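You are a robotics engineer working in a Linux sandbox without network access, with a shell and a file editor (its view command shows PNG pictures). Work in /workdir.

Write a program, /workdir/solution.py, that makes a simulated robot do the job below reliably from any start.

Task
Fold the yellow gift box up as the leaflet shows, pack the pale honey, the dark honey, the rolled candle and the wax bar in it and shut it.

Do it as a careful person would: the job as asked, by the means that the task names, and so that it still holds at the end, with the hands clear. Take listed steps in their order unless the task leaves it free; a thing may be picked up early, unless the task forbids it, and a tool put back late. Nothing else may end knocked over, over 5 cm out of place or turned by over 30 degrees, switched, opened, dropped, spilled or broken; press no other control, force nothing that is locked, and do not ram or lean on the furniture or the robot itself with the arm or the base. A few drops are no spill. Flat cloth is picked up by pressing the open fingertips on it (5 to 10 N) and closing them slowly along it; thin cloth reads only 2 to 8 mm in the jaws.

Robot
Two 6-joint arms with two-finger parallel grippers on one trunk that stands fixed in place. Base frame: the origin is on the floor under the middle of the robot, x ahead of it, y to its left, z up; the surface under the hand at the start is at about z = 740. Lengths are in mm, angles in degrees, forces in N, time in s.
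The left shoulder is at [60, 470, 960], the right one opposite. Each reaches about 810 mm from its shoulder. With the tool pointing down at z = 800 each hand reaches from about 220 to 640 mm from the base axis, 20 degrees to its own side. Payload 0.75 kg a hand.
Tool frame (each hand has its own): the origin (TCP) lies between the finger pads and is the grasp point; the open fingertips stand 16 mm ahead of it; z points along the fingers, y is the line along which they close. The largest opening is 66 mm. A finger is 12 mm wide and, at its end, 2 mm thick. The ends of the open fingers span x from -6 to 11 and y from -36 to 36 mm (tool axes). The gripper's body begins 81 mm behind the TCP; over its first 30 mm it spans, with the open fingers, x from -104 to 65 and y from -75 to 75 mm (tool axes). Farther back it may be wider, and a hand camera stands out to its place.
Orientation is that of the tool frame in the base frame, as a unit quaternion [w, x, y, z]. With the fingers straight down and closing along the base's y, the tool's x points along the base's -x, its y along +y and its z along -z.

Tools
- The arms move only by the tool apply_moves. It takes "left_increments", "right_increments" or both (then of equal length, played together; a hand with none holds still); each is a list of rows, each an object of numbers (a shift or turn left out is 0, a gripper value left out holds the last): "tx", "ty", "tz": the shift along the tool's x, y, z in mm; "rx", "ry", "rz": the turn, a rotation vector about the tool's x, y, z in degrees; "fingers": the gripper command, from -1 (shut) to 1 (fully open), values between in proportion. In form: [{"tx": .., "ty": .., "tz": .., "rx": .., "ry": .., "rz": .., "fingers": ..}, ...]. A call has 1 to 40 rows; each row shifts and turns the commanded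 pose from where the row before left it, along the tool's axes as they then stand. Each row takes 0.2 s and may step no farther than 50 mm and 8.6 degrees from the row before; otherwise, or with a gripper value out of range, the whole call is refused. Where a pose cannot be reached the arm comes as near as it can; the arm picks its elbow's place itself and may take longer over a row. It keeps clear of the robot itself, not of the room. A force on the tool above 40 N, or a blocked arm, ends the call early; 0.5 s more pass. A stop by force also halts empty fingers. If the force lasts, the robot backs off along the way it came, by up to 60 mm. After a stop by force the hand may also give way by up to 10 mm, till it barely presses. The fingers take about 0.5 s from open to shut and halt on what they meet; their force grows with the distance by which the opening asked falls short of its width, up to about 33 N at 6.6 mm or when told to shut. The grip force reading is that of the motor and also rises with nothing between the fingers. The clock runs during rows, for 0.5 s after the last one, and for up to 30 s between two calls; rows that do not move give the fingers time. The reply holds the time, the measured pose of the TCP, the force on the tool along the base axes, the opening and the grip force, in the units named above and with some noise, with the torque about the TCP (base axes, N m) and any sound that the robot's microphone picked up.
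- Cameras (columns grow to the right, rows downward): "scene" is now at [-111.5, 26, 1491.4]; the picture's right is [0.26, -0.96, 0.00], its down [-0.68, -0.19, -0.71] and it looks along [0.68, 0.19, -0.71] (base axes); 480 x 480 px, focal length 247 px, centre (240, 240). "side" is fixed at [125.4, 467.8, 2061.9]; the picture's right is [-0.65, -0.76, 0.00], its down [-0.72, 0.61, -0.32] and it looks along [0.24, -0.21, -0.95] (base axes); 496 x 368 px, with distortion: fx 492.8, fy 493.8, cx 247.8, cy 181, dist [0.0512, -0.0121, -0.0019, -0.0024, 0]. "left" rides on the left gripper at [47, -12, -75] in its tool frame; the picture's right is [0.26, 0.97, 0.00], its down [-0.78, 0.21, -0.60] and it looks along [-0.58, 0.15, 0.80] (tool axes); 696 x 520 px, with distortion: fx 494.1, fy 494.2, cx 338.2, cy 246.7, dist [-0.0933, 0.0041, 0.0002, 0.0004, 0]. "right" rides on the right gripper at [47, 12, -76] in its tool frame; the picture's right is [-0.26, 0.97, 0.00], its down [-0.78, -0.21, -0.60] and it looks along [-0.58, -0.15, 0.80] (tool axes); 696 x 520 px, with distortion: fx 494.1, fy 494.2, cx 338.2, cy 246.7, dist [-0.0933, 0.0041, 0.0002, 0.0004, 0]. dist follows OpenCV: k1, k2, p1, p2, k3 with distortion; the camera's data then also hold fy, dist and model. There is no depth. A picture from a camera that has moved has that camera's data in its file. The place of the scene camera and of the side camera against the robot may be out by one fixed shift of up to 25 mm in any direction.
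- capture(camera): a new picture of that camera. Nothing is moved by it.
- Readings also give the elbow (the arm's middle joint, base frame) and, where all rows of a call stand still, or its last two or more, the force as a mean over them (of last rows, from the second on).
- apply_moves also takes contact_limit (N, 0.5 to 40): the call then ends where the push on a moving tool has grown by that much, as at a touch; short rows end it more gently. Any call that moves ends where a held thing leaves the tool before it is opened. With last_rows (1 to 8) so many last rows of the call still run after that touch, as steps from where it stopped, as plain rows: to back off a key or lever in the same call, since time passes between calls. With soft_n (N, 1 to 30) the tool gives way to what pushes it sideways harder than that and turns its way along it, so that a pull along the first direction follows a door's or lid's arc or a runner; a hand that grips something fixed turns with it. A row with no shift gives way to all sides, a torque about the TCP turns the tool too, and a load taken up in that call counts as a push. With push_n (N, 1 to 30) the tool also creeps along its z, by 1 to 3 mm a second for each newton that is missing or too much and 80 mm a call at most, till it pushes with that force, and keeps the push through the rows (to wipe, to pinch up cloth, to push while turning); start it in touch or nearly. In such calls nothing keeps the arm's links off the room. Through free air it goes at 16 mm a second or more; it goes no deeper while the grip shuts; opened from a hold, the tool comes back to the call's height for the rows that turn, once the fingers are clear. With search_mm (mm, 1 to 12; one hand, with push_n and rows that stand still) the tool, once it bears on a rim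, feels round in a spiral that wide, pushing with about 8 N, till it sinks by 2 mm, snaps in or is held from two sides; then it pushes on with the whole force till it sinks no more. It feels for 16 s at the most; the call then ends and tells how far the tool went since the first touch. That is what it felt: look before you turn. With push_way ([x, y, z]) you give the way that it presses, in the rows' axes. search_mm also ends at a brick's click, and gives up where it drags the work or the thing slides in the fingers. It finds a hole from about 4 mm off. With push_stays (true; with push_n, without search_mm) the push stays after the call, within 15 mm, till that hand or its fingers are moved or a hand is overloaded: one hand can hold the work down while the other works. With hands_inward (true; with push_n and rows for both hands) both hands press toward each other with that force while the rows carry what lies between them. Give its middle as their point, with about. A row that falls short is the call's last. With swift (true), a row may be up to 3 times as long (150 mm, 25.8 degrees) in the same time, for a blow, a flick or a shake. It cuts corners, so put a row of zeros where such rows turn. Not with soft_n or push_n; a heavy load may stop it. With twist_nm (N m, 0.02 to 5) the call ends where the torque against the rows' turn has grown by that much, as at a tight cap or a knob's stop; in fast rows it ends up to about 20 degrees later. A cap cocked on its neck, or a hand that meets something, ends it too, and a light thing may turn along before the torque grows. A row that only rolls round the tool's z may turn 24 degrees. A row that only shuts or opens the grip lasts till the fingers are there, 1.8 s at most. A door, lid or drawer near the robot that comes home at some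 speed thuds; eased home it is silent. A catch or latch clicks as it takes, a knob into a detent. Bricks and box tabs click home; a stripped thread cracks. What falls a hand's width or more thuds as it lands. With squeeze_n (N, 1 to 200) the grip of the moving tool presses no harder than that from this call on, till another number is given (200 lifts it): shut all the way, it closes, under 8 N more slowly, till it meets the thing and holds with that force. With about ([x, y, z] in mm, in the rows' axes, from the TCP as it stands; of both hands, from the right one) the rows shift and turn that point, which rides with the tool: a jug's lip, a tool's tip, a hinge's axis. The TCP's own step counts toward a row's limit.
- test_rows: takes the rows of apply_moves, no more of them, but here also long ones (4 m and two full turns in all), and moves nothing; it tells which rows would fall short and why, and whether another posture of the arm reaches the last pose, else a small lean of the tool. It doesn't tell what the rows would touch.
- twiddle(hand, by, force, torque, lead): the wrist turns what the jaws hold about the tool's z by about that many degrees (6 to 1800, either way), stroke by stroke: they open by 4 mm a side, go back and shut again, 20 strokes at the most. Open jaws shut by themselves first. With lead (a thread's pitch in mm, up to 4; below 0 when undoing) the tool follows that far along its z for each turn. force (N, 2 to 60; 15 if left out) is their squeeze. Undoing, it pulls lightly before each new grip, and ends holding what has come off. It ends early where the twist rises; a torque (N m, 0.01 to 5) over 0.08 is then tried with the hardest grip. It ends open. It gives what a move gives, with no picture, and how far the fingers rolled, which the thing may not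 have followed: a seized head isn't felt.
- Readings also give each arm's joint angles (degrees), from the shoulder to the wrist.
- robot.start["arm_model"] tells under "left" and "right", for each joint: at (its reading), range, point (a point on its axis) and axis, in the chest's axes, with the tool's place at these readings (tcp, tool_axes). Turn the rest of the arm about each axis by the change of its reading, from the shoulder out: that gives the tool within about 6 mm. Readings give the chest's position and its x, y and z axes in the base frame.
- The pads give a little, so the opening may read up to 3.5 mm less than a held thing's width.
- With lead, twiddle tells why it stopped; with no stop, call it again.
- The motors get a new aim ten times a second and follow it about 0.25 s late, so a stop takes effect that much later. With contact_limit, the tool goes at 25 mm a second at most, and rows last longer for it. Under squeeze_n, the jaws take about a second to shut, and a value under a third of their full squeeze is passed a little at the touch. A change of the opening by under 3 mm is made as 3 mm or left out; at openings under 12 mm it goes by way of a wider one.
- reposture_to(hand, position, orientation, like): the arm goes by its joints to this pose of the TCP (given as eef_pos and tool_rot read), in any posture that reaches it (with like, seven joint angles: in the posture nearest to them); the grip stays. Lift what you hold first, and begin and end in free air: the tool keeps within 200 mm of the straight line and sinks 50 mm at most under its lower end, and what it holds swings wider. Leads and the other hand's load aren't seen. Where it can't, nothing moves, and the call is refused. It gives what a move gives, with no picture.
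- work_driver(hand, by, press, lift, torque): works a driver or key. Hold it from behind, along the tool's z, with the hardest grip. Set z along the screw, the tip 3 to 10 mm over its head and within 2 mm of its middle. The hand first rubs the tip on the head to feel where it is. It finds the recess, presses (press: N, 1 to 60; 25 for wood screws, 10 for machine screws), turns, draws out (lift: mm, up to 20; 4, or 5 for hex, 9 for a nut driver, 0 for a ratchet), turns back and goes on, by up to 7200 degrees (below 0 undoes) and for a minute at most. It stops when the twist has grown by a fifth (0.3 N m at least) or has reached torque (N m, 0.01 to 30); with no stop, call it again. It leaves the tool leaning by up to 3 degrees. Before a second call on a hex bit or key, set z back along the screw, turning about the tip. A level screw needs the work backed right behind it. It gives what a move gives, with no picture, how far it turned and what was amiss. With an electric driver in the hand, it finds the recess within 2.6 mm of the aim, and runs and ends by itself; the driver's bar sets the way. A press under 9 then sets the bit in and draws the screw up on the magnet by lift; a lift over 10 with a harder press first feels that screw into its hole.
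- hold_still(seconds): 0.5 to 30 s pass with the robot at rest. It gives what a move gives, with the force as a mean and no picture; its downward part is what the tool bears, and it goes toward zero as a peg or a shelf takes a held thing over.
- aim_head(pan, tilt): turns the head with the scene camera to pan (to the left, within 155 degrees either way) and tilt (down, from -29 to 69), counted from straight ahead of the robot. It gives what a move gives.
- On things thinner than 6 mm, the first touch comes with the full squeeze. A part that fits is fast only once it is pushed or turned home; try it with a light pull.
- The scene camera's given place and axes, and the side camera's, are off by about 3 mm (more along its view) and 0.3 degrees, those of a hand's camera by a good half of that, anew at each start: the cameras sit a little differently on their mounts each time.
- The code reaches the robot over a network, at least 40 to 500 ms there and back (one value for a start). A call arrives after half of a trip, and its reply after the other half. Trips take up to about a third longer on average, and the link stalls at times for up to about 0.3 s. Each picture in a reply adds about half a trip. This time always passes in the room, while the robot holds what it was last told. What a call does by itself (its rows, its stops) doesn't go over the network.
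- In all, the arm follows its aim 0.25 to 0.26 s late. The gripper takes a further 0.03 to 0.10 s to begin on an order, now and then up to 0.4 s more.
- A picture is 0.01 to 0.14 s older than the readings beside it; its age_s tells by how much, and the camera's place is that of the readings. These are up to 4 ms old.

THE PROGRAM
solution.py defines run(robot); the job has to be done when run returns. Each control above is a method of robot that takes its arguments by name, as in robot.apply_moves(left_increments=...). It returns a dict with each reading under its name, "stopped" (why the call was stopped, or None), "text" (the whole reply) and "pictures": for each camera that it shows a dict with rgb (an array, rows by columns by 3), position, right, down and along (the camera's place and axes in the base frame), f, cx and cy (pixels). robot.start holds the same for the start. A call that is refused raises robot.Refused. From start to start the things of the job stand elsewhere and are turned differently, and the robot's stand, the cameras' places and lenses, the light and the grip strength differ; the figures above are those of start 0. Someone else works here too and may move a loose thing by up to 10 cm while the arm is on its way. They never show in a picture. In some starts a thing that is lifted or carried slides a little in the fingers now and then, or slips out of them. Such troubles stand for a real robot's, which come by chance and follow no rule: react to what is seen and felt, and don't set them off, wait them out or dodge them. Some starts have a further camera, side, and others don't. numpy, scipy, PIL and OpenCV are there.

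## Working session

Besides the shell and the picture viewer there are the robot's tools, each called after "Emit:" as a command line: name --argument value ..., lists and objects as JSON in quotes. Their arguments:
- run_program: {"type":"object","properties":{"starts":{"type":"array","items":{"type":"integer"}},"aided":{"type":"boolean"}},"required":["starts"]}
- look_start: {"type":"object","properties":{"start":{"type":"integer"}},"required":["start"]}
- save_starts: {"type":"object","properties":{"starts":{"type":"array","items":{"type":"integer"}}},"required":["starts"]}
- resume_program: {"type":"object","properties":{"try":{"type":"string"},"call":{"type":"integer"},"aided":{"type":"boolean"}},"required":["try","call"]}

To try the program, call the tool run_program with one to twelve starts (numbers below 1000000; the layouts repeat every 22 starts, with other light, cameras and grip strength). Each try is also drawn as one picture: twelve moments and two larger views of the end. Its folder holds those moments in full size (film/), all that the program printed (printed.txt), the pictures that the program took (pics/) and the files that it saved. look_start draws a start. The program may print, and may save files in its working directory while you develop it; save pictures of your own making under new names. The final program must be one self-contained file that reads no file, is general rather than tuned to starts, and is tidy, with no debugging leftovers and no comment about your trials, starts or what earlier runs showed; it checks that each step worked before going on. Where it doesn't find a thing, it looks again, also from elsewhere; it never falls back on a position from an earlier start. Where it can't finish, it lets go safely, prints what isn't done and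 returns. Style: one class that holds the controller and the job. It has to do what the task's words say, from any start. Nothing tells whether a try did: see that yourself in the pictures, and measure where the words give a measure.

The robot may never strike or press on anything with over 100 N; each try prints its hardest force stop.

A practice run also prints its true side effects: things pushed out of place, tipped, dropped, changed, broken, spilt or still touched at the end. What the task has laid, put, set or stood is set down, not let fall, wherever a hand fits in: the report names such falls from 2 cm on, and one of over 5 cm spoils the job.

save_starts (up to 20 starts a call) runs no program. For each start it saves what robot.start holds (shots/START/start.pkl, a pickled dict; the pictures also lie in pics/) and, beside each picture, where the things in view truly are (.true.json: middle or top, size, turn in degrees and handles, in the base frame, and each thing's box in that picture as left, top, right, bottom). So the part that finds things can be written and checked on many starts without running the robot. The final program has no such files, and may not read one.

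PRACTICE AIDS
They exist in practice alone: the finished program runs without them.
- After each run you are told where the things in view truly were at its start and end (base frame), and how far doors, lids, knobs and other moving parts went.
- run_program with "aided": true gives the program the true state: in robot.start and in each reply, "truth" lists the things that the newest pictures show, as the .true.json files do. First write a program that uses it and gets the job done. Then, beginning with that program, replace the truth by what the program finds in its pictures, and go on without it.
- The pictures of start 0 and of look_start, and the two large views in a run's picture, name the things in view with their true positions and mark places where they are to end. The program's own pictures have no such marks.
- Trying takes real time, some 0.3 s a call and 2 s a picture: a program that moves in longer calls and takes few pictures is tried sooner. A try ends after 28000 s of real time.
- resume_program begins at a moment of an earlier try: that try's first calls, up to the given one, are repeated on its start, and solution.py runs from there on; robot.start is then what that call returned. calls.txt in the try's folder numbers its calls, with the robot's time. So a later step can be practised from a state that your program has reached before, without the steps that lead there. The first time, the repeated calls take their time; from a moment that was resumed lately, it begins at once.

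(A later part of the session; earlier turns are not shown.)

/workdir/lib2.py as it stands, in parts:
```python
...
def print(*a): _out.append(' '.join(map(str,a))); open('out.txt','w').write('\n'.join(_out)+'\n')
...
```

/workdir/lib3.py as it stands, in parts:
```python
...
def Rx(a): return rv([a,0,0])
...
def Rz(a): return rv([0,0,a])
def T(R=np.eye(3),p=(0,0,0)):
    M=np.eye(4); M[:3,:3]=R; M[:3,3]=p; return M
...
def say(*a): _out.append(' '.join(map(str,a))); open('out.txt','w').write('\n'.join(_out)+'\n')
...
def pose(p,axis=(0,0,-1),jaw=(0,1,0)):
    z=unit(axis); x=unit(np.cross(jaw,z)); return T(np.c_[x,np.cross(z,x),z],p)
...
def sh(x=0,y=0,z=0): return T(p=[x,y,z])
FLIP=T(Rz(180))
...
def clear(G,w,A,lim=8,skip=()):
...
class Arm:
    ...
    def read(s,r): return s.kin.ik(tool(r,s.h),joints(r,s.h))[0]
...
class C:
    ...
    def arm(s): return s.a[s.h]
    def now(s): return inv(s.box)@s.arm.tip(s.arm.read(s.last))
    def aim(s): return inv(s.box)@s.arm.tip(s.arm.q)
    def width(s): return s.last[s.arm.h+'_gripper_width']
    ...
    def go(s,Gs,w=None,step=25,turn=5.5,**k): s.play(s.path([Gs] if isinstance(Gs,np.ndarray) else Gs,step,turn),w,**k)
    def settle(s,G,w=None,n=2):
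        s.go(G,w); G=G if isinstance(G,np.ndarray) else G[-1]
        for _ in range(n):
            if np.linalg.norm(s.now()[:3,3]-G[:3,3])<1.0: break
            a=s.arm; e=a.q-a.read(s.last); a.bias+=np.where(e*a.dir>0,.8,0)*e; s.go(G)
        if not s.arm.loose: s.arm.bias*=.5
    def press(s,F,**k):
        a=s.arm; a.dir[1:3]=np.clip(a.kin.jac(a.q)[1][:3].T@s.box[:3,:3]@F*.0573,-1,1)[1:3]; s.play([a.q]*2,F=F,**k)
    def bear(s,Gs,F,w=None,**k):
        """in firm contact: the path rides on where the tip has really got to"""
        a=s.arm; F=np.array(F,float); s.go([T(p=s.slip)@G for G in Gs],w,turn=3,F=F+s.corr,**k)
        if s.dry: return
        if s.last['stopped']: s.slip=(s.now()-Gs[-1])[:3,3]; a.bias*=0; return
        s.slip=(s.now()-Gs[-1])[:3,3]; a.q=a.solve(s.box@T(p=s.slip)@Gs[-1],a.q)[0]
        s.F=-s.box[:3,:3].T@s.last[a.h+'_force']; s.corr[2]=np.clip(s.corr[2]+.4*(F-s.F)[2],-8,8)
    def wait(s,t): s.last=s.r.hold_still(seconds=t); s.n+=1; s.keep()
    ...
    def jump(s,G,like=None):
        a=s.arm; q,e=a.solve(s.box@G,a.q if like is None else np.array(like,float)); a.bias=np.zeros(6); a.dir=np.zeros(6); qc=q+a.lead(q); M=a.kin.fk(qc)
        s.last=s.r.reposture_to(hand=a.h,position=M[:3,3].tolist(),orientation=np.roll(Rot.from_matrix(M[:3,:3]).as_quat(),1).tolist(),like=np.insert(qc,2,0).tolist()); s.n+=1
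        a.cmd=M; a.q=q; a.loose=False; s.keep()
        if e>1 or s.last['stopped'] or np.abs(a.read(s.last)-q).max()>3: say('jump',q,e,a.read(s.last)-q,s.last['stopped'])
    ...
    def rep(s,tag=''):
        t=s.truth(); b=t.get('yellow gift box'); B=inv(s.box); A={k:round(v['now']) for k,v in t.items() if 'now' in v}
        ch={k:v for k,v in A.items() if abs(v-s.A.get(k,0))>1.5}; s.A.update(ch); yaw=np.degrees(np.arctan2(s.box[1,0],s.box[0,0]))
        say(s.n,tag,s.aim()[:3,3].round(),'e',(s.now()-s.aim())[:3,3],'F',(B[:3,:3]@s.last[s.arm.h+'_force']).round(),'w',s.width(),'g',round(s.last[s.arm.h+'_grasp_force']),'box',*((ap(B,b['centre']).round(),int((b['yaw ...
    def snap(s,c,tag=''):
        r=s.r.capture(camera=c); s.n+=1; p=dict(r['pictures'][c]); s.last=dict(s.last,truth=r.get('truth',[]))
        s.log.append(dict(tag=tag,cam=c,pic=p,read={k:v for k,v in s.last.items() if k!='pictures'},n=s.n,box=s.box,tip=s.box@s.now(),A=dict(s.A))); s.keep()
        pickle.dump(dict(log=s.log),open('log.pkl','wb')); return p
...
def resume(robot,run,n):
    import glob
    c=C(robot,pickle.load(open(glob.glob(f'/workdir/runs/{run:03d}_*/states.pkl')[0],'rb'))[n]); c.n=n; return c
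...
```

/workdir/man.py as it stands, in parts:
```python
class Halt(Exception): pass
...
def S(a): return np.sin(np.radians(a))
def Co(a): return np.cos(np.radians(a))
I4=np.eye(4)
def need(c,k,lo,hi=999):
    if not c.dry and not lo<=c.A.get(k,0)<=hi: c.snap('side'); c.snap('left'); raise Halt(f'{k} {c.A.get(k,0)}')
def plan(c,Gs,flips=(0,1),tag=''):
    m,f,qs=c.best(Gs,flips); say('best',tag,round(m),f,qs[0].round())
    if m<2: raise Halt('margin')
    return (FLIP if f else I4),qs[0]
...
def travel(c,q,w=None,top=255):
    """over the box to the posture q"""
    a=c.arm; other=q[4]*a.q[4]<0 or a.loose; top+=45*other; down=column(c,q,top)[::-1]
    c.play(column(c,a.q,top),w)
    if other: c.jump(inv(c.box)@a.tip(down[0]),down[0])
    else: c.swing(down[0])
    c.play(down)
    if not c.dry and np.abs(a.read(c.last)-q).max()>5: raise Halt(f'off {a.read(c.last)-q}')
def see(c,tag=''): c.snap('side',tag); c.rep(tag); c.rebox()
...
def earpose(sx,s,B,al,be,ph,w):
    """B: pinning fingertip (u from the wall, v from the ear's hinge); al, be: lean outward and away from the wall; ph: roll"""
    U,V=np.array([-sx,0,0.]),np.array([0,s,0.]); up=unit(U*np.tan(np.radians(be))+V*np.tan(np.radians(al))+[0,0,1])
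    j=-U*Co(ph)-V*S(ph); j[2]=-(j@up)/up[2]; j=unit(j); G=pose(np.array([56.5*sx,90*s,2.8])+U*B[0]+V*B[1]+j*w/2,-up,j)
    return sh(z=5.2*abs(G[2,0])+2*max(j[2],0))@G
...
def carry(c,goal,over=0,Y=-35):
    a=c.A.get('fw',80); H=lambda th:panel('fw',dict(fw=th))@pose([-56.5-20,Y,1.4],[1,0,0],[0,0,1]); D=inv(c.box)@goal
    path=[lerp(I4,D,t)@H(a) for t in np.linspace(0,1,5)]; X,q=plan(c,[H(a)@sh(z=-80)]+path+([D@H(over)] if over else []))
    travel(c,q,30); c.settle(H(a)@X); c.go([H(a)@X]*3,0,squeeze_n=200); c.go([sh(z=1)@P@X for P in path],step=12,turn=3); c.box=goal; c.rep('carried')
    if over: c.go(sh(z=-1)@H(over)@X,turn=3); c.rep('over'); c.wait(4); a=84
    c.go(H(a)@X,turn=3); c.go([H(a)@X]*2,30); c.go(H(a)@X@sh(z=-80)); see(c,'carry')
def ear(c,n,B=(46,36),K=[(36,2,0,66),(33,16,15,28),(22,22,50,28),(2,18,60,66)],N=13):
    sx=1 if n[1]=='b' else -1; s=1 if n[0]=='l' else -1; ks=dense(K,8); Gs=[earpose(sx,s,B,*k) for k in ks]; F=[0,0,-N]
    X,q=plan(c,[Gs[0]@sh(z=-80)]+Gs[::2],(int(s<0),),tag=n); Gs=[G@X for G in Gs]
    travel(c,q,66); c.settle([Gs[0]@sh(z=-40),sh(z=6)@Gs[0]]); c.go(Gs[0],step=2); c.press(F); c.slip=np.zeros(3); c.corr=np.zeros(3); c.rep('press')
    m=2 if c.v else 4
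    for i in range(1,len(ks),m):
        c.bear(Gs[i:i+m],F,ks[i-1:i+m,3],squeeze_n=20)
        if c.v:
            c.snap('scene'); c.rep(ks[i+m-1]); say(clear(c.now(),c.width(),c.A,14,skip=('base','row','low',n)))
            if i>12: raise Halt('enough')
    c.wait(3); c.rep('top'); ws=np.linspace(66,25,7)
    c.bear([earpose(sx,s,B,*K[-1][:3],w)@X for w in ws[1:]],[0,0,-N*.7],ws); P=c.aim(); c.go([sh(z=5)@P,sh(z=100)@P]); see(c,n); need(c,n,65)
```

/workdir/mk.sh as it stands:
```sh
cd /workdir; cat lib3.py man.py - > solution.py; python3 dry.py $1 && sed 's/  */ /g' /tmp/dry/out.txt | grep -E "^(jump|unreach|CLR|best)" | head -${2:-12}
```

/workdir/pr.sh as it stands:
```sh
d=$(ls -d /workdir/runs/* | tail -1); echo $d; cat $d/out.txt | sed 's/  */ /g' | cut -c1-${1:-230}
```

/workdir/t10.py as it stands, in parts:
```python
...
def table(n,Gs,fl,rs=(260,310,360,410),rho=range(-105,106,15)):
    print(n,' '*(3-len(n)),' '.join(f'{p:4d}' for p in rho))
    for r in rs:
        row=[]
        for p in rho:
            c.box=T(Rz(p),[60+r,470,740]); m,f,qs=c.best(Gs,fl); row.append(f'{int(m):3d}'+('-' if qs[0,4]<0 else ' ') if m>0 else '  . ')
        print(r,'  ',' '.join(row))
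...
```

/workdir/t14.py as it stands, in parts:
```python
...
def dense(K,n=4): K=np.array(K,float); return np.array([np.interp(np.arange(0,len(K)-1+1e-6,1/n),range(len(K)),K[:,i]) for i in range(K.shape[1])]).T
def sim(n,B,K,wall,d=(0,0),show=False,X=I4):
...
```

```bash
cd /workdir && cat t14.py && cat dry.py && cat tb.py && cat runs/048*/out.txt | cut -c1-200 | tail -22; cat runs/049*/out.txt | cut -c1-200 | tail -22
```

```text
from tb import *
FG=np.array([(u*min(5.2+.4*d,27),v*(2+.305*min(d,70)),-d) for d in np.r_[0:90:2] for u in np.linspace(-1,1,15) for v in(0,.5,1)])
def polar(P,n,A):
    sx=1 if n[1]=='b' else -1; s=1 if n[0]=='l' else -1
    Q=ap(inv(panel(PAN[n][0],A)),P); h=Q[:,0]*sx; u=Q[:,2]-1.4; v=Q[:,1]*s-90; r=np.hypot(u,v)
    rm=np.interp(h,[59.8,60,64.3,102.3,115.8,117.3],[0,48.5,52.7,52.7,27,0],left=-1,right=-1)
    return (np.degrees(np.arctan2(u,v))+90)%360-90,r,rm-r,u,h-56.5
def dense(K,n=4): K=np.array(K,float); return np.array([np.interp(np.arange(0,len(K)-1+1e-6,1/n),range(len(K)),K[:,i]) for i in range(K.shape[1])]).T
def sim(n,B,K,wall,d=(0,0),show=False,X=I4):
    sx=1 if n[1]=='b' else -1; s=1 if n[0]=='l' else -1; A=dict(fw=wall,bw=wall,lid=-3); out=[]
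    for k in dense(K,3):
        G=sh(*d)@earpose(sx,s,B,*k); w=k[3]
        a,r,m,u,h=polar(ap(G,FG+[0,w/2,0]),n,A); ok=m>0
        e=np.where(ok,a+np.degrees(1.4/np.maximum(r,2)),-99); i=e.argmax()
        ab,rb,mb,_,_=polar(ap(G,(FG+[0,w/2,0])*[1,-1,1]),n,A); ahead=ab>e[i]-3
        out.append((e[i],r[i],h[i],r[ok].min() if ok.any() else 99,-mb[ahead].max() if ahead.any() else 99))
        if show: print(k,np.round(out[-1]),clear(G@X,w,dict(A,**{n:max(0,e[i])}),lim=4,skip=(n,'base',n[0]+'ow')))
    return np.array(out)
if __name__=='__main__':
    B=(48,40); K=[(35,1,0,66),(32,8,15,24),(18,15,55,30),(6,18,72,62)]
    sim('lbe',B,K,80,show=True)
    for n in('lbe','rbe','lfe','rfe'):
        sx=1 if n[1]=='b' else -1; s=1 if n[0]=='l' else -1
        for f in(0,1): table(n+str(f),[earpose(sx,s,B,*k) for k in dense(K,2)],(f,),rs=(300,360))
import sys,pickle,os,runpy,json,glob
from lib3 import *
class Refused(Exception): pass
class Mock:
    Refused=Refused; mock=1; seen=0
    def __init__(s,n):
        s.start=pickle.load(open(f'/workdir/shots/{n}/start.pkl','rb')); s.st=dict(s.start); s.k={h:Kin(s.start,h) for h in('left','right')}
        s.c={h:tool(s.start,h) for h in s.k}; s.n=0
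        s.st['truth']=s.start['truth']=json.load(open(f'/workdir/shots/{n}/pics/000_side.true.json'))['things']; s.st['text']=''
    def apply_moves(s,**k):
        s.n+=1
        for h in s.k:
            for i,r in enumerate(k.get(h+'_increments',[])):
                t=[r.get(a,0) for a in('tx','ty','tz')]; w=[r.get(a,0) for a in('rx','ry','rz')]
                if np.linalg.norm(t)>50 or np.linalg.norm(w)>8.6: print('STEP',s.n,h,i,t,w)
                s.c[h]=s.c[h]@T(rv(w),t); q,e=s.k[h].ik(s.c[h],joints(s.st,h)); s.st[h+'_joint angles']=list(np.insert(q,2,0))
                if e>0 and s.n!=s.seen: s.seen=s.n; print('REACH',s.n,h,i,q,round(e))
                if 'fingers' in r: s.st[h+'_gripper_width']=33*(1+r['fingers'])
            M=s.c[h]; s.st[h+'_eef_pos']=list(M[:3,3]); s.st[h+'_tool_rot']=list(np.roll(Rot.from_matrix(M[:3,:3]).as_quat(),1))
        return dict(s.st)
    def reposture_to(s,hand,position,orientation,like):
        M=s.c[hand]=T(qR(orientation),position); s.st[hand+'_joint angles']=like; s.st[hand+'_eef_pos']=position; s.st[hand+'_tool_rot']=orientation; return dict(s.st)
    def __getattr__(s,a):
        def f(**k): s.n+=1; return dict(s.st)
        return f
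os.makedirs('/tmp/dry',exist_ok=True); m=Mock(sys.argv[1] if len(sys.argv)>1 else 0); os.chdir('/tmp/dry')
runpy.run_path('/workdir/solution.py')['run'](m); print('dry ok',m.n)
from lib3 import *
exec(open('man.py').read())
st=pickle.load(open('shots/0/start.pkl','rb'))
class R: start=st
c=C(R)
def table(n,Gs,fl=(0,1),rho=range(-30,100,15),rs=(260,310,360,410,470)):
    print(n,'  ',' '.join(f'{p:4d}' for p in rho))
    for r in rs:
        row=[]
        for p in rho:
            c.box=T(Rz(p),[60+r,470,740]); m,f,qs=c.best(Gs,fl); row.append(f'{int(m):3d}'+('-' if qs[0,4]<0 else ' ') if m>0 else '  . ')
        print(r,'  ',' '.join(row))
def Qp(crease,out,w=60):
    out=np.array(out,float); ax=np.cross(out,[0,0,1]); B=np.array([*crease,0])
    return [about(B,ax,l)@pose(B+out*w/2,jaw=out) for l in range(0,57,8)]
best lbe 12 1 [-25.  32.  92.  28.  76.  45.]
113 press [ 43. 126.   6.] e [-1.1 -0.  -0.7] F [ 6.  4. 21.] w 65.9 g 0 box [ 0. -0.  1.] 0 0 
114 1 [ 34. 123.   9.] e [-0.  0. -0.] F [7. 1. 8.] w 46.1 g 0 box [2. 0. 1.] 0 0 lbe=19
116 5 [ 25. 123.   9.] e [ 0. -0.  0.] F [ 9.  2. 10.] w 25.7 g 0 box [3. 0. 1.] 0 0 lbe=47 bw=81
118 9 [ 24. 124.  10.] e [-0.  0. -0.] F [ 6.  7. 13.] w 25.7 g 0 box [-25.  -2.   3.] -12 1 low=-3 lwt=3 lbe=41 bw=86
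120 13 [ 24. 126.   9.] e [-0.  0.  0.] F [ 9.  7. 10.] w 27.7 g 0 box [-80.  11.   2.] -34 1 lbe=18 llw=3 bw=88 fw=74 lid=2
122 17 [ 27. 121.  10.] e [-0.  0.  0.] F [ 4.  5. 10.] w 46.4 g 0 box [-90.   7.   2.] -37 0 lwt=0 low=0 llw=-1 bw=79 fw=81
124 21 [ 32. 116.  11.] e [-0. -0. -0.] F [ 7.  6. 10.] w 65.0 g 0 box [-93.   9.   2.] -39 0 lbe=10 bw=57 lid=0
126 top [ 32. 116.  11.] e [-0.1 -0.1 -0. ] F [ 6.  6. 11.] w 65.0 g 0 box [-94.   8.   2.] -39 0 
129 lbe [ 20. 131. 107.] e [ 0.2  3.7 -0.2] F [ 0. -1. -6.] w 25.0 g 0 box [-83.   6.   1.] -35 0 bw=62 fw=76
79 lbe [ 85. 116.  90.] e [0.8 0.1 0.2] F [-0. -1. -6.] w 52.0 g 0 box [ 2. -8.  2.] 0 0 lbe=26
best  18 0 [-30.  44.  76.  30. 104. 158.]
84 grip [ 98. 111.  25.] e [-1.  -2.3  1.6] F [-2. -1. 10.] w 2.7 g 32 box [ -0. -10.   2.] -1 0 lbe=42
87 held [ 29. 119.  34.] e [1.6 0.3 2.6] F [3. 0. 8.] w 2.0 g 34 box [-5. -8.  3.] -2 1 lbe=-24 bw=144
89 open [ 59. 122.  43.] e [-1.5 -0.3 -0.3] F [-4. -1. -0.] w 23.8 g 0 box [-8. -4.  1.] -6 0 lbe=3 bw=82
91 off [ 62. 169.  80.] e [-1.3  0.5  0.4] F [-0. -1. -5.] w 23.8 g 0 box [-8. -4.  1.] -6 0 
best  11 0 [ 42.  -3. 139. -20.  37. -13.]
99 carried [-61. -35.  22.] e [ 3.3 -0.3 -0.3] F [-4.  0.  2.] w 1.8 g 34 box [3. 1. 2.] 0 1 bw=79 rbe=-6
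103 carry [-81. -35.  98.] e [ 1.9  0.9 -0.8] F [ 1.  1. -6.] w 29.9 g 0 box [1. 1. 1.] 0 0 
best lfe 27 0 [-31.  33.  97.  25.  77.  38.]
111 press [-43. 126.   7.] e [ 1.3  1.9 -0.9] F [ 5.  5. 16.] w 65.9 g 1 box [0. 0. 1.] 0 0 
118 top [-24. 101.  10.] e [ 0.2 -0.1 -0. ] F [ 4.  2. 11.] w 65.2 g 0 box [1. 3. 1.] 0 0 lfe=143 fw=72
121 lfe [-15. 113. 106.] e [ 0.8  1.9 -0.1] F [-0. -2. -5.] w 24.8 g 0 box [2. 1. 2.] 0 0 lfe=82 bw=77
best rfe 27 1 [ 54.  34.  96. -25.  78. -35.]
129 press [ -43. -126.    7.] e [ 1.4 -1.6 -0.8] F [ 3. -5. 19.] w 65.9 g 0 box [ 2. -1.  1.] 0 0 
136 top [ -22. -101.   10.] e [ 0.1  0.1 -0.1] F [ 4. -1. 14.] w 65.0 g 0 box [ 2. -4.  1.] 0 0 rfe=148
139 rfe [ -13. -114.  106.] e [ 1.1 -0.3 -0.8] F [-0. -0. -5.] w 24.8 g 0 box [ 4. -2.  2.] 0 0 rfe=85
best rbe 16 1 [ 48.  42.  79. 151. -84. -41.]
148 press [  43. -126.    7.] e [15.4  0.6  0.1] F [ 5. -4. 18.] w 65.5 g 0 box [-1.  3.  2.] -1 0 
155 top [ 111. -104.   11.] e [-0.3  0.5 -0.6] F [ 0. -3.  7.] w 65.3 g 0 box [26. 43.  2.] 5 0 rbe=2 rlw=50 bw=90 lid=4
158 rbe [ 112. -120.  105.] e [11.  -5.4 -1.9] F [-0. -1. -5.] w 25.2 g 0 box [20. 49.  2.] 2 0 rlw=25 lid=1 bw=83
HALT rbe 2
```

View /workdir/start0/pics/000_scene.png

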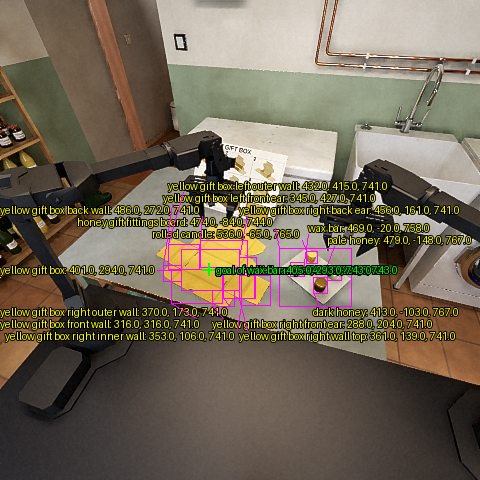

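```bash
cd /workdir && cat > t16.py <<'E'
from t14 import *
import sys
def chk(n,B,K,X):
    sx=1 if n[1]=='b' else -1; s=1 if n[0]=='l' else -1
    o=sim(n,B,K,80)
    for k,r in zip(dense(K,3),o):
        G=earpose(sx,s,B,*k)@X; cl={}
        for wall in(76,84,92):
            for a,b in clear(G,k[3],dict(fw=72,bw=wall,lid=0,lfe=83,rfe=83,**{n:max(0,r[0])}),lim=12,skip=(n,'base',n[0]+'ow')).items():
                if 'table' not in a: cl.setdefault(a,{})[wall]=b
        print(k.round(),r.round(),cl)
    for f in(0,1): table(n+str(f),[earpose(sx,s,B,*k) for k in dense(K,2)],(f,),rs=(310,370),rho=range(-45,60,15))
if __name__=='__main__':
    chk('lbe',(46,36),[(38,1,0,66),(38,4,12,26),(34,24,40,24),(20,26,54,36),(6,22,60,66)],FLIP)
E
python3 t16.py
```

```text
[38.  1.  0. 66.] [-11.  52.  46.  37.   7.] {'cam/llw': {76: 3, 84: 0, 92: 0}}
[38.  2.  4. 53.] [11. 40. 52. 28.  7.] {'cam/llw': {84: 2, 92: -1}}
[38.  3.  8. 39.] [32. 44. 50. 28.  8.] {'fp/lwt': {76: 12, 84: 12, 92: 12}, 'cam/llw': {92: 1}}
[38.  4. 12. 26.] [46. 52. 43. 35.  9.] {'fp/lwt': {76: 11, 84: 11, 92: 11}}
[37. 11. 21. 25.] [55. 52. 34. 36. 12.] {'fp/lwt': {76: 11, 84: 11, 92: 11}, 'rail/llw': {84: 8, 92: 4}}
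[35. 17. 31. 25.] [63. 52. 43. 38. 33.] {'fp/lwt': {76: 12, 84: 12, 92: 12}, 'rail/llw': {92: 4}}
[34. 24. 40. 24.] [68. 52. 31. 39. 99.] {'rail/llw': {92: 11}}
[29. 25. 45. 28.] [74. 52. 35. 36. 99.] {'rail/llw': {92: 4}}
[25. 25. 49. 32.] [81. 52. 37. 32. 99.] {'rail/llw': {92: 7}}
[20. 26. 54. 36.] [89. 53. 38. 29. 99.] {'cam/lfe': {76: 9, 84: 9, 92: 9}, 'fm/lfe': {76: 8, 84: 8, 92: 8}, 'rail/llw': {92: 11}}
[15. 25. 56. 46.] [103.  52.  43.  22.  99.] {'cam/lfe': {76: 5, 84: 5, 92: 5}, 'rail/llw': {92: 8}, 'fm/llw': {92: 11}}
[11. 23. 58. 56.] [120.  28.  19.  19.  99.] {'cam/lfe': {76: 2, 84: 2, 92: 2}, 'mount/llw': {84: 10, 92: 1}, 'rail/lid': {92: 4}, 'rail/llw': {92: 5}, 'fm/bw': {92: 7}, 'fm/lid': {92: 10}, 'fm/llw': {92: 5}}
[ 6. 22. 60. 66.] [147.  22.  22.  21.  99.] {'mount/llw': {76: 6, 84: -1, 92: -1}, 'cam/lfe': {76: 2, 84: 2, 92: 2}, 'fm/bw': {84: 10, 92: 2}, 'fm/lid': {84: 11, 92: 0}, 'rail/lid': {92: 1}, 'rail/llw': {92: 11}, 'fm/llw': {92: 5}}
lbe0     -45  -30  -15    0   15   30   45
310     10-  15-  20-  14-   7-   4-   8-
370      .    4-  13-  16-   7-   .    . 
lbe1     -45  -30  -15    0   15   30   45
310     10   16   21   15    8    3    . 
370      .    4   13   18    9    1    . 
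```

```bash
cd /workdir && python3 -c "
from t16 import *
chk('lbe',(46,36),[(46,-3,5,66),(46,0,12,27),(42,22,36,24),(26,28,54,32),(8,27,60,66)],I4)
"
```

```text
[46. -3.  5. 66.] [-12.  49.  47.  32.   8.] {'fm/lwt': {76: 10, 84: 10, 92: 10}, 'mount/llw': {84: 1, 92: 0}}
[46. -2.  7. 53.] [ 8. 42. 49. 26.  8.] {'fm/lwt': {76: 9, 84: 9, 92: 9}, 'fm/liw': {76: 12, 84: 12, 92: 12}, 'mount/llw': {92: -1}}
[46. -1. 10. 40.] [27. 46. 48. 27.  9.] {'fm/lwt': {76: 9, 84: 9, 92: 9}, 'fm/liw': {76: 11, 84: 11, 92: 11}, 'mount/llw': {92: 9}}
[46.  0. 12. 27.] [44. 36. 11. 35. 10.] {'cam/liw': {76: 12, 84: 12, 92: 12}, 'fm/lwt': {76: 9, 84: 9, 92: 9}, 'fm/liw': {76: 11, 84: 11, 92: 11}}
[45.  7. 20. 26.] [52. 38. 14. 37. 13.] {'fm/lwt': {76: 8, 84: 8, 92: 8}, 'fm/liw': {76: 11, 84: 11, 92: 11}}
[43. 15. 28. 25.] [58. 40. 17. 38. 16.] {'fm/lwt': {76: 9, 84: 9, 92: 9}, 'fm/liw': {76: 11, 84: 11, 92: 11}, 'rail/llw': {92: 11}}
[42. 22. 36. 24.] [63. 53. 31. 40. 99.] {'fm/lwt': {76: 10, 84: 10, 92: 10}}
[37. 24. 42. 27.] [68. 52. 33. 38. 99.] {'fm/lwt': {76: 12, 84: 12, 92: 12}}
[31. 26. 48. 29.] [75. 51. 32. 36. 99.] {}
[26. 28. 54. 32.] [82. 53. 33. 34. 99.] {'fp/lfe': {76: 12, 84: 12, 92: 12}}
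[20. 28. 56. 43.] [96. 52. 41. 26. 99.] {'fp/lfe': {76: 9, 84: 9, 92: 9}}
[14. 27. 58. 55.] [114.  29.  23.  20.  99.] {'fp/bw': {92: 12}, 'fp/llw': {92: 11}}
[ 8. 27. 60. 66.] [140.  22.  27.  22.  99.] {'mount/fw': {76: 12, 84: 12, 92: 12}, 'fp/bw': {84: 12, 92: 7}, 'cam/llw': {92: 7}, 'fp/lid': {92: 6}, 'fp/llw': {92: 6}}
lbe0     -45  -30  -15    0   15   30   45
310      .    6-  16-  17-  12-  13-  13-
370      .    .    6-  15-   8-   6-  11-
lbe1     -45  -30  -15    0   15   30   45
310      3    9   15   18   12    9    . 
370      .    .    6   15    9    4    . 
```

```bash
cd /workdir && python3 -c "
from t16 import *
chk('rbe',(46,36),[(46,-3,5,66),(46,0,12,27),(42,22,36,24),(26,28,54,32),(8,27,60,66)],FLIP)
" | sed 's/fp.r[wi][tw].: {[^}]*}//g' | cut -c1-200
python3 - <<'E'
s=open('/workdir/man.py').read()
s=s.replace("            if i>12: raise Halt('enough')\n","").replace("c.snap('scene'); c.rep(ks[i+m-1]); say(clear(c.now(),c.width(),c.A,14,skip=('base','row','low',n)))","c.rep(ks[i+m-1].round())").replace("m=2 if c.v else 4","m=4")
s=s.replace("ks=dense(K,8);","K=K if sx<0 else [(46,-3,5,66),(46,0,12,27),(42,22,36,24),(26,28,54,32),(8,27,60,66)]; ks=dense(K,8);")
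open('/workdir/man.py','w').write(s)
E
./mk.sh < job.txt
```

```text
[46. -3.  5. 66.] [-12.  49.  47.  32.   8.] {', 'mount/rlw': {84: 1, 92: 0}}
[46. -2.  7. 53.] [ 8. 42. 49. 26.  8.] {', ', 'mount/rlw': {92: -1}}
[46. -1. 10. 40.] [27. 46. 48. 27.  9.] {', ', 'mount/rlw': {92: 9}}
[46.  0. 12. 27.] [44. 36. 11. 35. 10.] {', '}
[45.  7. 20. 26.] [52. 38. 14. 37. 13.] {', '}
[43. 15. 28. 25.] [58. 40. 17. 38. 16.] {', ', 'rail/rlw': {92: 11}}
[42. 22. 36. 24.] [63. 53. 31. 40. 99.] {'}
[37. 24. 42. 27.] [68. 52. 33. 38. 99.] {'}
[31. 26. 48. 29.] [75. 51. 32. 36. 99.] {}
[26. 28. 54. 32.] [82. 53. 33. 34. 99.] {'fm/rfe': {76: 12, 84: 12, 92: 12}}
[20. 28. 56. 43.] [96. 52. 41. 26. 99.] {'fm/rfe': {76: 9, 84: 9, 92: 9}, 'cam/rlw': {92: 11}}
[14. 27. 58. 55.] [114.  29.  23.  20.  99.] {'cam/rlw': {92: 0}, 'fm/bw': {92: 12}, 'fm/rlw': {92: 11}}
[ 8. 27. 60. 66.] [140.  22.  27.  22.  99.] {'mount/fw': {76: 12, 84: 12, 92: 12}, 'fm/bw': {84: 12, 92: 7}, 'cam/rlw': {92: 0}, 'fm/lid': {92: 6}, 'fm/rlw': {92: 6}}
rbe0     -45  -30  -15    0   15   30   45
310      .    9   12   18   15    9    3 
370      .    4    9   15    6    .    . 
rbe1     -45  -30  -15    0   15   30   45
310     13-  13-  12-  17-  16-   6-   . 
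370     11-   6-   8-  15-   6-   .    . 
dry ok 40
best rbe 8 1 [ 50. 52. 66. 147. -97. -37.]
best lbe 10 0 [ -27. 51. 69. -147. -95. 40.]
```

Emit:
resume_program --try "049_start0" --call 140 --aided true

```text
start 0: the program ran to its end; ended at 396 s after 41 calls; force stops 0; side effects: none; picture: runs/053_start0/film.png
truly, at the start (base frame, mm): yellow gift box middle [401.0, 294.0, 741.0], turned -104.0 degrees; pale honey middle [479.0, -148.0, 767.0], turned 146.0 degrees; yellow gift box inside top [405.0, 293.0, 743.0], turned -104.0 degrees; dark honey middle [413.0, -103.0, 767.0], turned 146.0 degrees; rolled candle middle [536.0, -65.0, 765.0], turned 146.0 degrees; wax bar middle [469.0, -20.0, 758.0], turned -124.0 degrees; yellow gift box right outer wall middle [370.0, 173.0, 741.0], turned to -0.0 degrees (shut 90.0, open 0.0); yellow gift box right front ear middle [288.0, 204.0, 741.0], turned to -0.0 degrees (shut 90.0, open 0.0); honey gift fittings board middle [474.0, -84.0, 744.0], turned 146.0 degrees; yellow gift box right wall top middle [361.0, 139.0, 741.0], turned to 0.0 degrees (shut 90.0, open 0.0); yellow gift box front wall middle [316.0, 316.0, 741.0], turned to 0.0 degrees (shut 90.0, open 0.0); yellow gift box right back ear middle [456.0, 161.0, 741.0], turned to 0.0 degrees (shut 90.0, open 0.0); yellow gift box right inner wall middle [353.0, 106.0, 741.0], turned to 0.0 degrees (shut 90.0, open 0.0); yellow gift box back wall middle [486.0, 272.0, 741.0], turned to -0.0 degrees (shut 90.0, open 0.0); yellow gift box left front ear middle [345.0, 427.0, 741.0], turned to -0.0 degrees (shut 90.0, open 0.0); yellow gift box left outer wall middle [432.0, 415.0, 741.0], turned to -0.0 degrees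 (shut 90.0, open 0.0)
truly, at the end (base frame, mm): yellow gift box middle [423.0, 395.0, 742.0], turned -101.0 degrees; pale honey middle [479.0, -148.0, 767.0], turned 146.0 degrees; yellow gift box inside top [427.0, 394.0, 743.0], turned -101.0 degrees; dark honey middle [413.0, -103.0, 767.0], turned 146.0 degrees; rolled candle middle [536.0, -65.0, 765.0], turned 146.0 degrees; wax bar middle [469.0, -20.0, 758.0], turned -124.0 degrees; yellow gift box left back ear middle [487.0, 480.0, 779.0], turned to 75.2 degrees (shut 90.0, open 0.0); yellow gift box left lid wing middle [544.0, 478.0, 851.0], turned to 0.5 degrees (shut 90.0, open 0.0); yellow gift box left front ear middle [399.0, 495.0, 778.0], turned to 81.5 degrees (shut 90.0, open 0.0); yellow gift box left outer wall middle [448.0, 517.0, 742.0], turned to -0.0 degrees (shut 90.0, open 0.0); yellow gift box left inner wall middle [461.0, 585.0, 742.0], turned to 0.3 degrees (shut 90.0, open 0.0); yellow gift box lid middle [524.0, 375.0, 850.0], turned to -0.1 degrees (shut 90.0, open 0.0); yellow gift box back wall middle [491.0, 381.0, 771.0], turned to 67.3 degrees (shut 90.0, open 0.0); yellow gift box front wall middle [358.0, 408.0, 771.0], turned to 70.8 degrees (shut 90.0, open 0.0); yellow gift box tuck flap middle [555.0, 369.0, 927.0], turned to 0.0 degrees (shut 90.0, open 0.0); yellow gift box right front ear middle [364.0, 312.0, 778.0], turned to 84.4 degrees (shut 90.0, open 0.0)
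truly, parts that move: yellow gift box right outer wall turns from 90 (shut) to 0 (open) degrees: -0 at the start, -0 to -0 on the way, -0 at the end; yellow gift box right front ear turns from 90 (shut) to 0 (open) degrees: -0 at the start, -0 to 84.7 on the way, 84.4 at the end; yellow gift box right wall top turns from 90 (shut) to 0 (open) degrees: 0 at the start, 0 to 0.3 on the way, 0.3 at the end; yellow gift box front wall turns from 90 (shut) to 0 (open) degrees: 0 at the start, 0 to 70.9 on the way, 70.8 at the end; yellow gift box right back ear turns from 90 (shut) to 0 (open) degrees: 0 at the start, -6.3 to 137.4 on the way, 78.5 at the end; yellow gift box right inner wall turns from 90 (shut) to 0 (open) degrees: 0 at the start, 0 to 0.1 on the way, 0.1 at the end; yellow gift box back wall turns from 90 (shut) to 0 (open) degrees: -0 at the start, -0 to 87.3 on the way, 67.3 at the end; yellow gift box left front ear turns from 90 (shut) to 0 (open) degrees: -0 at the start, -0 to 81.7 on the way, 81.5 at the end
```

```bash
cd /workdir && ./pr.sh 300
```

```text
/workdir/runs/053_start0
best rbe 8 1 [ 50. 52. 66. 147. -97. -37.]
147 press [ 43. -123. 8.] e [ 1.4 -0.2 -0.7] F [ 5. -3. 18.] w 65.5 g 0 box [ 0. -0. 1.] 0 0 
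148 [46. -2. 8. 46.] [ 36. -123. 9.] e [-0. -0. -0.] F [12. -5. 6.] w 46.1 g 0 box [-2. 0. 1.] 0 0 rbe=3 bw=83
149 [46. 0. 12. 27.] [ 28. -123. 9.] e [ 0. -0. 0.] F [ 8. -3. 12.] w 26.6 g 0 box [-1. -1. 1.] 0 0 rbe=35 bw=86
150 [44. 11. 24. 26.] [ 24. -121. 12.] e [ 0. 0. -0.] F [ 3. -2. 15.] w 26.3 g 0 box [-1. -1. 1.] 0 0 rbe=51
151 [42. 22. 36. 24.] [ 21. -120. 13.] e [0. 0. 0.] F [ 4. -2. 13.] w 25.6 g 0 box [-1. -1. 2.] 0 0 rbe=61
152 [34. 25. 45. 28.] [ 20. -118. 12.] e [-0. 0. 0.] F [ 3. -4. 11.] w 25.7 g 0 box [-1. -1. 1.] 0 0 rbe=70
153 [26. 28. 54. 32.] [ 19. -115. 13.] e [ 0. 0. -0.] F [ 7. -4. 9.] w 29.9 g 0 box [-1. -1. 1.] 0 0 rbe=84
154 [17. 28. 57. 49.] [ 23. -107. 16.] e [-0. 0. -0.] F [ 5. -2. 9.] w 47.3 g 0 box [-1. -1. 1.] 0 0 rbe=108 bw=80
155 [ 8. 27. 60. 66.] [ 27. -99. 16.] e [ 0. 0. -0.] F [ 7. -3. 10.] w 65.0 g 0 box [-1. -2. 1.] 0 0 rbe=137 bw=69
156 top [ 27. -99. 16.] e [-0. 0.1 -0.1] F [ 5. -3. 9.] w 65.0 g 0 box [-1. -2. 1.] 0 0 
159 rbe [ 17. -108. 109.] e [ 0.8 1.1 -0.6] F [ 1. 1. -5.] w 25.0 g 0 box [0. 6. 2.] 0 0 rbe=79
best lbe 9 0 [ -28. 51. 68. -147. -96. 40.]
168 press [ 43. 123. 8.] e [ 1.1 1.3 -0.9] F [ 8. 5. 16.] w 65.3 g 0 box [ 0. -0. 2.] 0 0 
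169 [46. -2. 8. 46.] [ 35. 124. 9.] e [-0. 0. 0.] F [11. 4. 5.] w 45.5 g 0 box [ 0. -0. 1.] 0 0 lbe=13 bw=76
170 [46. 0. 12. 27.] [ 27. 124. 9.] e [-0. 0. -0.] F [ 9. 3. 11.] w 26.6 g 0 box [1. 0. 1.] 0 0 lbe=39 bw=80
171 [44. 11. 24. 26.] [ 23. 122. 12.] e [-0. -0. -0.] F [ 5. 1. 12.] w 26.3 g 0 box [1. 0. 1.] 0 0 lbe=54
172 [42. 22. 36. 24.] [ 20. 121. 13.] e [ 0. -0. 0.] F [ 2. 1. 15.] w 25.6 g 0 box [1. 0. 1.] 0 0 lbe=63
173 [34. 25. 45. 28.] [ 18. 119. 12.] e [-0. -0. 0.] F [ 3. 3. 12.] w 25.9 g 0 box [1. 0. 1.] 0 0 lbe=71
174 [26. 28. 54. 32.] [ 19. 116. 13.] e [ 0. -0. -0.] F [ 5. 3. 11.] w 30.4 g 0 box [1. 0. 1.] 0 0 lbe=82 bw=78
175 [17. 28. 57. 49.] [ 22. 109. 16.] e [0. 0. 0.] F [ 6. 2. 12.] w 47.5 g 0 box [1. 0. 1.] 0 0 lbe=103 bw=70
176 [ 8. 27. 60. 66.] [ 25. 100. 16.] e [-0. -0. -0.] F [7. 4. 9.] w 65.2 g 0 box [1. 1. 1.] 0 0 lbe=132 bw=66
177 top [ 25. 100. 16.] e [0. 0.1 0. ] F [6. 4. 9.] w 65.2 g 0 box [1. 1. 1.] 0 0 
180 lbe [ 15. 108. 109.] e [ 1.4 -0.3 0.4] F [ 1. -1. -6.] w 25.0 g 0 box [ 2. -5. 2.] 0 0 lbe=75
```

```bash
cd /workdir && cat >> man.py <<'E'
def sidepose(s,Y,z,lam,w=0,X0=-5,sg=25):
    """(Y,z): the tip of the outer finger (w>0) or of the inner one (w<0); lam: lean outward"""
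    return T(Rx(-s*lam),[X0,s*Y,z])@pose([0,-s*w/2,5.2*S(sg)],[S(sg),0,-Co(sg)])
def flap(ow,t,d):
    u=lambda a:np.array([Co(a),S(a)]); return np.array([93.3,1.4])+63*u(ow)+6.9*u((ow+t)/2)+d*u(t)
def lift(c,s,to=35,N=21,H=4):
    n='liw' if s>0 else 'riw'; P=lambda *a:sidepose(s,*a); X,q=plan(c,[P(160.4,2,l,-66) for l in(3,-to)],(0,),n)
    X,q=plan(c,[P(160.4,60,3,-66)],(0,),n); travel(c,q,66); c.settle(P(160.4,8,2.6,-66)); c.go(P(160.4,2.6,2.6,-66),step=2); c.press([0,0,-N]); c.slip=np.zeros(3); c.corr=np.zeros(3); c.rep('press')
    F=[0,-s*H,-N]; c.bear([P(160.4,2.4,2.6,-u) for u in np.interp(range(7),[0,4],[66,63])],F,61,squeeze_n=7); c.rep('sq'); w=c.width()
    for a in(3,10,18,26,to): c.bear([P(160.4,2.4+2*S(a),-a,-w)],F,w-7,squeeze_n=10 if 3<a<20 else 8); c.rep(a)
    c.wait(3); c.corr*=0; c.bear([P(160.4,2.4+2*S(a),-a,-66)]*4,[0,0,-12],66); G=c.aim(); c.go([sh(0,s*4,4)@G,sh(0,s*12,20)@G,P(200,60,0,-66)]); see(c,n)
def side(c,s,d=45):
    P=lambda *a:sidepose(s,*a); e=flap(0,0,0)+61.2*np.array([Co(c.A.get('liw' if s>0 else 'riw',0)),S(c.A.get('liw' if s>0 else 'riw',0))])
    plan(c,[P(238,3,57,66)]+[P(*flap(.4*t,t,d),90-t) for t in range(40,151,10)]+[P(60,60,20),P(90,20,0)],(0,),'side')
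    if c.arm.loose: c.jump(c.aim())
    c.go(P(245,50,57,66),66); c.settle(P(238,4,57,66)); c.go(P(209,3,57,66),step=8); c.rep('under')
    K=dense([(209,3,57,66),(208,22,56,40),(*(flap(6,36,d)+[.8,-1.1]),54,3)],4); c.go([P(*k) for k in K[1:]],K[:,3]); c.go([P(*K[-1])]*2,0,squeeze_n=200); c.rep('grip')
    for ow,t in((22,60),(38,90),(52,120),(62,150)): c.go([P(*flap(ow-7,t-15,d),105-t),P(*flap(ow,t,d),90-t)],turn=4); c.rep((ow,t))
    c.snap('scene'); c.snap('left')
E
./mk.sh <<'E'
def job(robot):
    c=resume(robot,53,180)
    if c.dry: c.jump(c.aim())
    carry(c,T(Rz(-12),[415,395,740]),over=92)
    lift(c,1); c.snap('scene'); need(c,'liw',6); side(c,1)
E
```

```text
REACH 25 left 12 [ -15.6   23.1  132.1  147.1    0.6 -177.2] 2
REACH 26 left 0 [ -12.    22.7  134.1  219.5    6.8 -248.6] 74
REACH 27 left 0 [  -5.9   25.1  136.6  232.3   19.1 -259.2] 84
REACH 29 left 0 [  -3.3   24.7  137.1  235.5   26.5 -261.4] 86
REACH 30 left 0 [  -4.3   21.5  135.7  235.1   25.9 -262.7] 88
REACH 33 left 0 [ -31.4   20.8  115.6  399.4   32.5 -432.4] 257
REACH 34 left 0 [ -43.4   47.9   87.6  411.2   83.9 -425.3] 250
REACH 35 left 0 [ -43.6   50.8   87.5  411.5   82.8 -426.7] 252
REACH 36 left 0 [ -43.2   50.8   86.5  411.6   82.1 -427.4] 252
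REACH 37 left 0 [ -42.7   47.5   89.2  412.4   81.2 -428. ] 253
REACH 38 left 0 [ -41.5   47.8   93.3  413.3   79.3 -429. ] 254
REACH 39 left 0 [ -41.6   46.    93.7  412.3   77.8 -428.9] 254
REACH 40 left 0 [ -40.5   40.7   97.   411.7   74.4 -430.1] 255
REACH 41 left 0 [ -32.4   21.   114.6  407.4   50.5 -430.5] 256
REACH 42 left 0 [ -15.     7.1  130.2  386.3   20.  -408.8] 234
REACH 43 left 0 [  13.2    7.7  138.6  278.3   29.9 -293.4] 118
dry ok 45
best 5 0 [ 23. -8. 146. -9. 23. -70.]
best liw 19 0 [ -25. 27. 124. -121. -22. 90.]
best liw 26 0 [-25. 17. 124. 41. 25. -71.]
unreachable [ -15.2 22.6 131.9 196.5 2.3 -226.1] 53
unreachable [ -13.6 22.5 132.7 215.5 5.3 -244.8] 71
unreachable [ -11.9 22.5 133.6 222.9 8.6 -251.7] 78
unreachable [ -10.2 22.6 134.3 226.9 12. -255.2] 82
unreachable [ -8.6 22.8 135. 229.5 15.4 -257.4] 84
unreachable [ -6.7 23.2 135.6 231.7 19.3 -258.9] 85
unreachable [ -4.7 23.8 136.2 233.4 23.3 -259.9] 86
unreachable [ -2.8 24.5 136.6 234.9 27.1 -260.7] 87
unreachable [ -3.3 24.3 136.6 234.9 26.8 -261.1] 87
```

```bash
cd /workdir && cat > t17.py <<'E'
from tb import *
def path(s,sg):
    P=lambda *a:sidepose(s,*a,sg=sg)
    return [P(238,3,57,66)]+[P(*flap(.4*t,t,45),90-t) for t in range(40,151,5)]+[P(70,80,l) for l in range(-60,25,5)]+[P(90,20,0)]
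for sg,f in((0,0),(15,0),(25,0),(0,1),(10,1),(20,1)):
    table(f'{sg} f{f}',path(1,sg),(f,),rho=range(-105,120,15),rs=(240,280,340,400,460,520))
E
python3 t17.py
```

```text
0 f0    -105  -90  -75  -60  -45  -30  -15    0   15   30   45   60   75   90  105
240      .    .    .    .    .    3   12   20   24   22   20   12    2    .    . 
280      .    .    .    .    .    .    7   17   25   26   23   14    1    .    . 
340      .    .    .    .    .    .    .   11   22   30   29   18    2    .    . 
400      .    .    .    .    .    .    .    2   17   25   22   16    6    .    . 
460      .    .    .    .    .    .    .    .   11   16   11    4    .    .    . 
520      .    .    .    .    .    .    .    .    2    1    .    .    .    .    . 
15 f0    -105  -90  -75  -60  -45  -30  -15    0   15   30   45   60   75   90  105
240      .    .    .    .    .    8   14    9    3    2    8    3    .    .    . 
280      .    .    .    .    .    1   12   11    6    6   10    4    .    .    . 
340      .    .    .    .    .    .    4   15   12   11   14    7    .    .    . 
400      .    .    .    .    .    .    .   11   18   17   15   10    .    .    . 
460      .    .    .    .    .    .    .    2   18   22   17    9    .    .    . 
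520      .    .    .    .    .    .    .    .   12   12    5    .    .    .    . 
25 f0    -105  -90  -75  -60  -45  -30  -15    0   15   30   45   60   75   90  105
240      .    .    .    .    .    2-   2    6    1    .    .    .    .    .    . 
280      .    .    .    .    .    .    3    7    1    .    .    .    .    3-   . 
340      .    .    .    .    .    .    6    7    .    .    .    .    .    .    . 
400      .    .    .    .    .    .    .    8    2    9    1    3-   .    .    . 
460      .    .    .    .    .    .    .    8    9   12    5    .    .    .    . 
520      .    .    .    .    .    .    .    .   16   16    7    .    .    .    . 
0 f1    -105  -90  -75  -60  -45  -30  -15    0   15   30   45   60   75   90  105
240      .    .    .    .    .    .    .    .    .    .    .    .    .    .    4 
280      .    .    .    .    .    .    .    .    .    .    .    .    .    .    3 
340      .    .    .    .    .    .    .    .    .    .    .    .    .    .    4 
400      .    .    .    .    .    .    .    .    .    .    .    .    .    .    8 
460      .    .    .    .    .    .    .    .    .    .    .    .    .    .    . 
520      .    .    .    .    .    .    .    .    .    .    .    .    .    .    . 
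10 f1    -105  -90  -75  -60  -45  -30  -15    0   15   30   45   60   75   90  105
240      .    .    .    .    .    .    .    .    .    .    .    .    .    .    9 
280      .    .    .    .    .    .    .    .    .    .    .    .    .    .   10 
340      .    .    .    .    .    .    .    .    .    .    .    .    .    .   11 
400      .    .    .    .    .    .    .    .    .    .    .    .    .    .    9 
460      .    .    .    .    .    .    .    .    .    .    .    .    .    .    . 
520      .    .    .    .    .    .    .    .    .    .    .    .    .    .    . 
20 f1    -105  -90  -75  -60  -45  -30  -15    0   15   30   45   60   75   90  105
240      .    .    .    .    .    .    .    .    .    .    .    .    .    4   15 
280      .    .    .    .    .    .    .    .    .    .    .    .    .    2   16 
340      .    .    .    .    .    .    .    .    .    .    .    .    .    2   18 
400      .    .    .    .    .    .    .    .    .    .    .    .    .    5    7 
460      .    .    .    .    .    .    .    .    .    .    .    .    .    .    . 
520      .    .    .    .    .    .    .    .    .    .    .    .    .    .    . 
```

```bash
cd /workdir && sed -i 's/w=0,X0=-5,sg=25/w=0,X0=-9,sg=15/' man.py && python3 - <<'E'
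s=open('/workdir/man.py').read()
s=s.replace("""X,q=plan(c,[P(160.4,2,l,-66) for l in(3,-to)],(0,),n)
    X,q=plan(c,[P(160.4,60,3,-66)],(0,),n); travel""","""X,q=plan(c,[P(160.4,60,3,-66)]+[P(160.4,2,-l,-66) for l in range(0,to+1,5)]+[P(238,3,l,66) for l in range(-30,60,10)],(0,),n)
    travel""")
open('/workdir/man.py','w').write(s)
E
cat > job.txt <<'E'
def job(robot):
    c=resume(robot,53,180)
    if c.dry: c.jump(c.aim())
    carry(c,T(Rz(-12),[405,395,740]),over=92)
    lift(c,1); c.snap('scene'); need(c,'liw',6); side(c,1)
E
./mk.sh < job.txt | head -20
```

```text
dry ok 45
best 5 0 [ 23. -8. 146. -9. 23. -70.]
best liw 10 0 [-23. 18. 119. 20. 32. -49.]
best side 16 0 [-42. 53. 82. 43. 88. -63.]
```

Emit:
resume_program --try "053_start0" --call 181 --aided true

```text
start 0: the program ran to its end; ended at 470 s after 35 calls; force stops 1, the hardest at 48 N; side effects: none; picture: runs/054_start0/film.png
truly, at the start (base frame, mm): yellow gift box middle [401.0, 294.0, 741.0], turned -104.0 degrees; pale honey middle [479.0, -148.0, 767.0], turned 146.0 degrees; yellow gift box inside top [405.0, 293.0, 743.0], turned -104.0 degrees; dark honey middle [413.0, -103.0, 767.0], turned 146.0 degrees; rolled candle middle [536.0, -65.0, 765.0], turned 146.0 degrees; wax bar middle [469.0, -20.0, 758.0], turned -124.0 degrees; yellow gift box right outer wall middle [370.0, 173.0, 741.0], turned to -0.0 degrees (shut 90.0, open 0.0); yellow gift box right front ear middle [288.0, 204.0, 741.0], turned to -0.0 degrees (shut 90.0, open 0.0); honey gift fittings board middle [474.0, -84.0, 744.0], turned 146.0 degrees; yellow gift box right wall top middle [361.0, 139.0, 741.0], turned to 0.0 degrees (shut 90.0, open 0.0); yellow gift box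 front wall middle [316.0, 316.0, 741.0], turned to 0.0 degrees (shut 90.0, open 0.0); yellow gift box right back ear middle [456.0, 161.0, 741.0], turned to 0.0 degrees (shut 90.0, open 0.0); yellow gift box right inner wall middle [353.0, 106.0, 741.0], turned to 0.0 degrees (shut 90.0, open 0.0); yellow gift box back wall middle [486.0, 272.0, 741.0], turned to -0.0 degrees (shut 90.0, open 0.0); yellow gift box left front ear middle [345.0, 427.0, 741.0], turned to -0.0 degrees (shut 90.0, open 0.0); yellow gift box left outer wall middle [432.0, 415.0, 741.0], turned to -0.0 degrees (shut 90.0, open 0.0)
truly, at the end (base frame, mm): yellow gift box middle [399.0, 388.0, 741.0], turned -102.0 degrees; pale honey middle [479.0, -148.0, 767.0], turned 146.0 degrees; yellow gift box inside top [403.0, 387.0, 743.0], turned -102.0 degrees; dark honey middle [413.0, -103.0, 767.0], turned 146.0 degrees; rolled candle middle [536.0, -65.0, 765.0], turned 146.0 degrees; wax bar middle [469.0, -20.0, 758.0], turned -124.0 degrees; yellow gift box left inner wall middle [438.0, 578.0, 744.0], turned to 3.6 degrees (shut 90.0, open 0.0); yellow gift box left wall top middle [431.0, 545.0, 742.0], turned to -0.7 degrees (shut 90.0, open 0.0); yellow gift box left outer wall middle [424.0, 511.0, 742.0], turned to 0.3 degrees (shut 90.0, open 0.0); yellow gift box left back ear middle [462.0, 474.0, 778.0], turned to 75.0 degrees (shut 90.0, open 0.0); yellow gift box left front ear middle [379.0, 488.0, 777.0], turned to 81.9 degrees (shut 90.0, open 0.0); yellow gift box left lid wing middle [518.0, 471.0, 851.0], turned to 0.5 degrees (shut 90.0, open 0.0); yellow gift box front wall middle [336.0, 401.0, 772.0], turned to 76.4 degrees (shut 90.0, open 0.0); yellow gift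 box back wall middle [466.0, 375.0, 771.0], turned to 68.3 degrees (shut 90.0, open 0.0); yellow gift box lid middle [497.0, 368.0, 851.0], turned to -0.2 degrees (shut 90.0, open 0.0); yellow gift box tuck flap middle [527.0, 362.0, 928.0], turned to 0.0 degrees (shut 90.0, open 0.0)
truly, parts that move: yellow gift box right outer wall turns from 90 (shut) to 0 (open) degrees: -0 at the start, -0 to 0.6 on the way, 0.3 at the end; yellow gift box right front ear turns from 90 (shut) to 0 (open) degrees: -0 at the start, -0 to 84.7 on the way, 84.4 at the end; yellow gift box right wall top turns from 90 (shut) to 0 (open) degrees: 0 at the start, 0 to 0.3 on the way, 0.3 at the end; yellow gift box front wall turns from 90 (shut) to 0 (open) degrees: 0 at the start, 0 to 91.7 on the way, 76.4 at the end; yellow gift box right back ear turns from 90 (shut) to 0 (open) degrees: 0 at the start, -6.3 to 137.4 on the way, 78.4 at the end; yellow gift box right inner wall turns from 90 (shut) to 0 (open) degrees: 0 at the start, 0 to 0.1 on the way, 0 at the end; yellow gift box back wall turns from 90 (shut) to 0 (open) degrees: -0 at the start, -0 to 87.3 on the way, 68.3 at the end; yellow gift box left front ear turns from 90 (shut) to 0 (open) degrees: -0 at the start, -0 to 89.2 on the way, 81.9 at the end
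```

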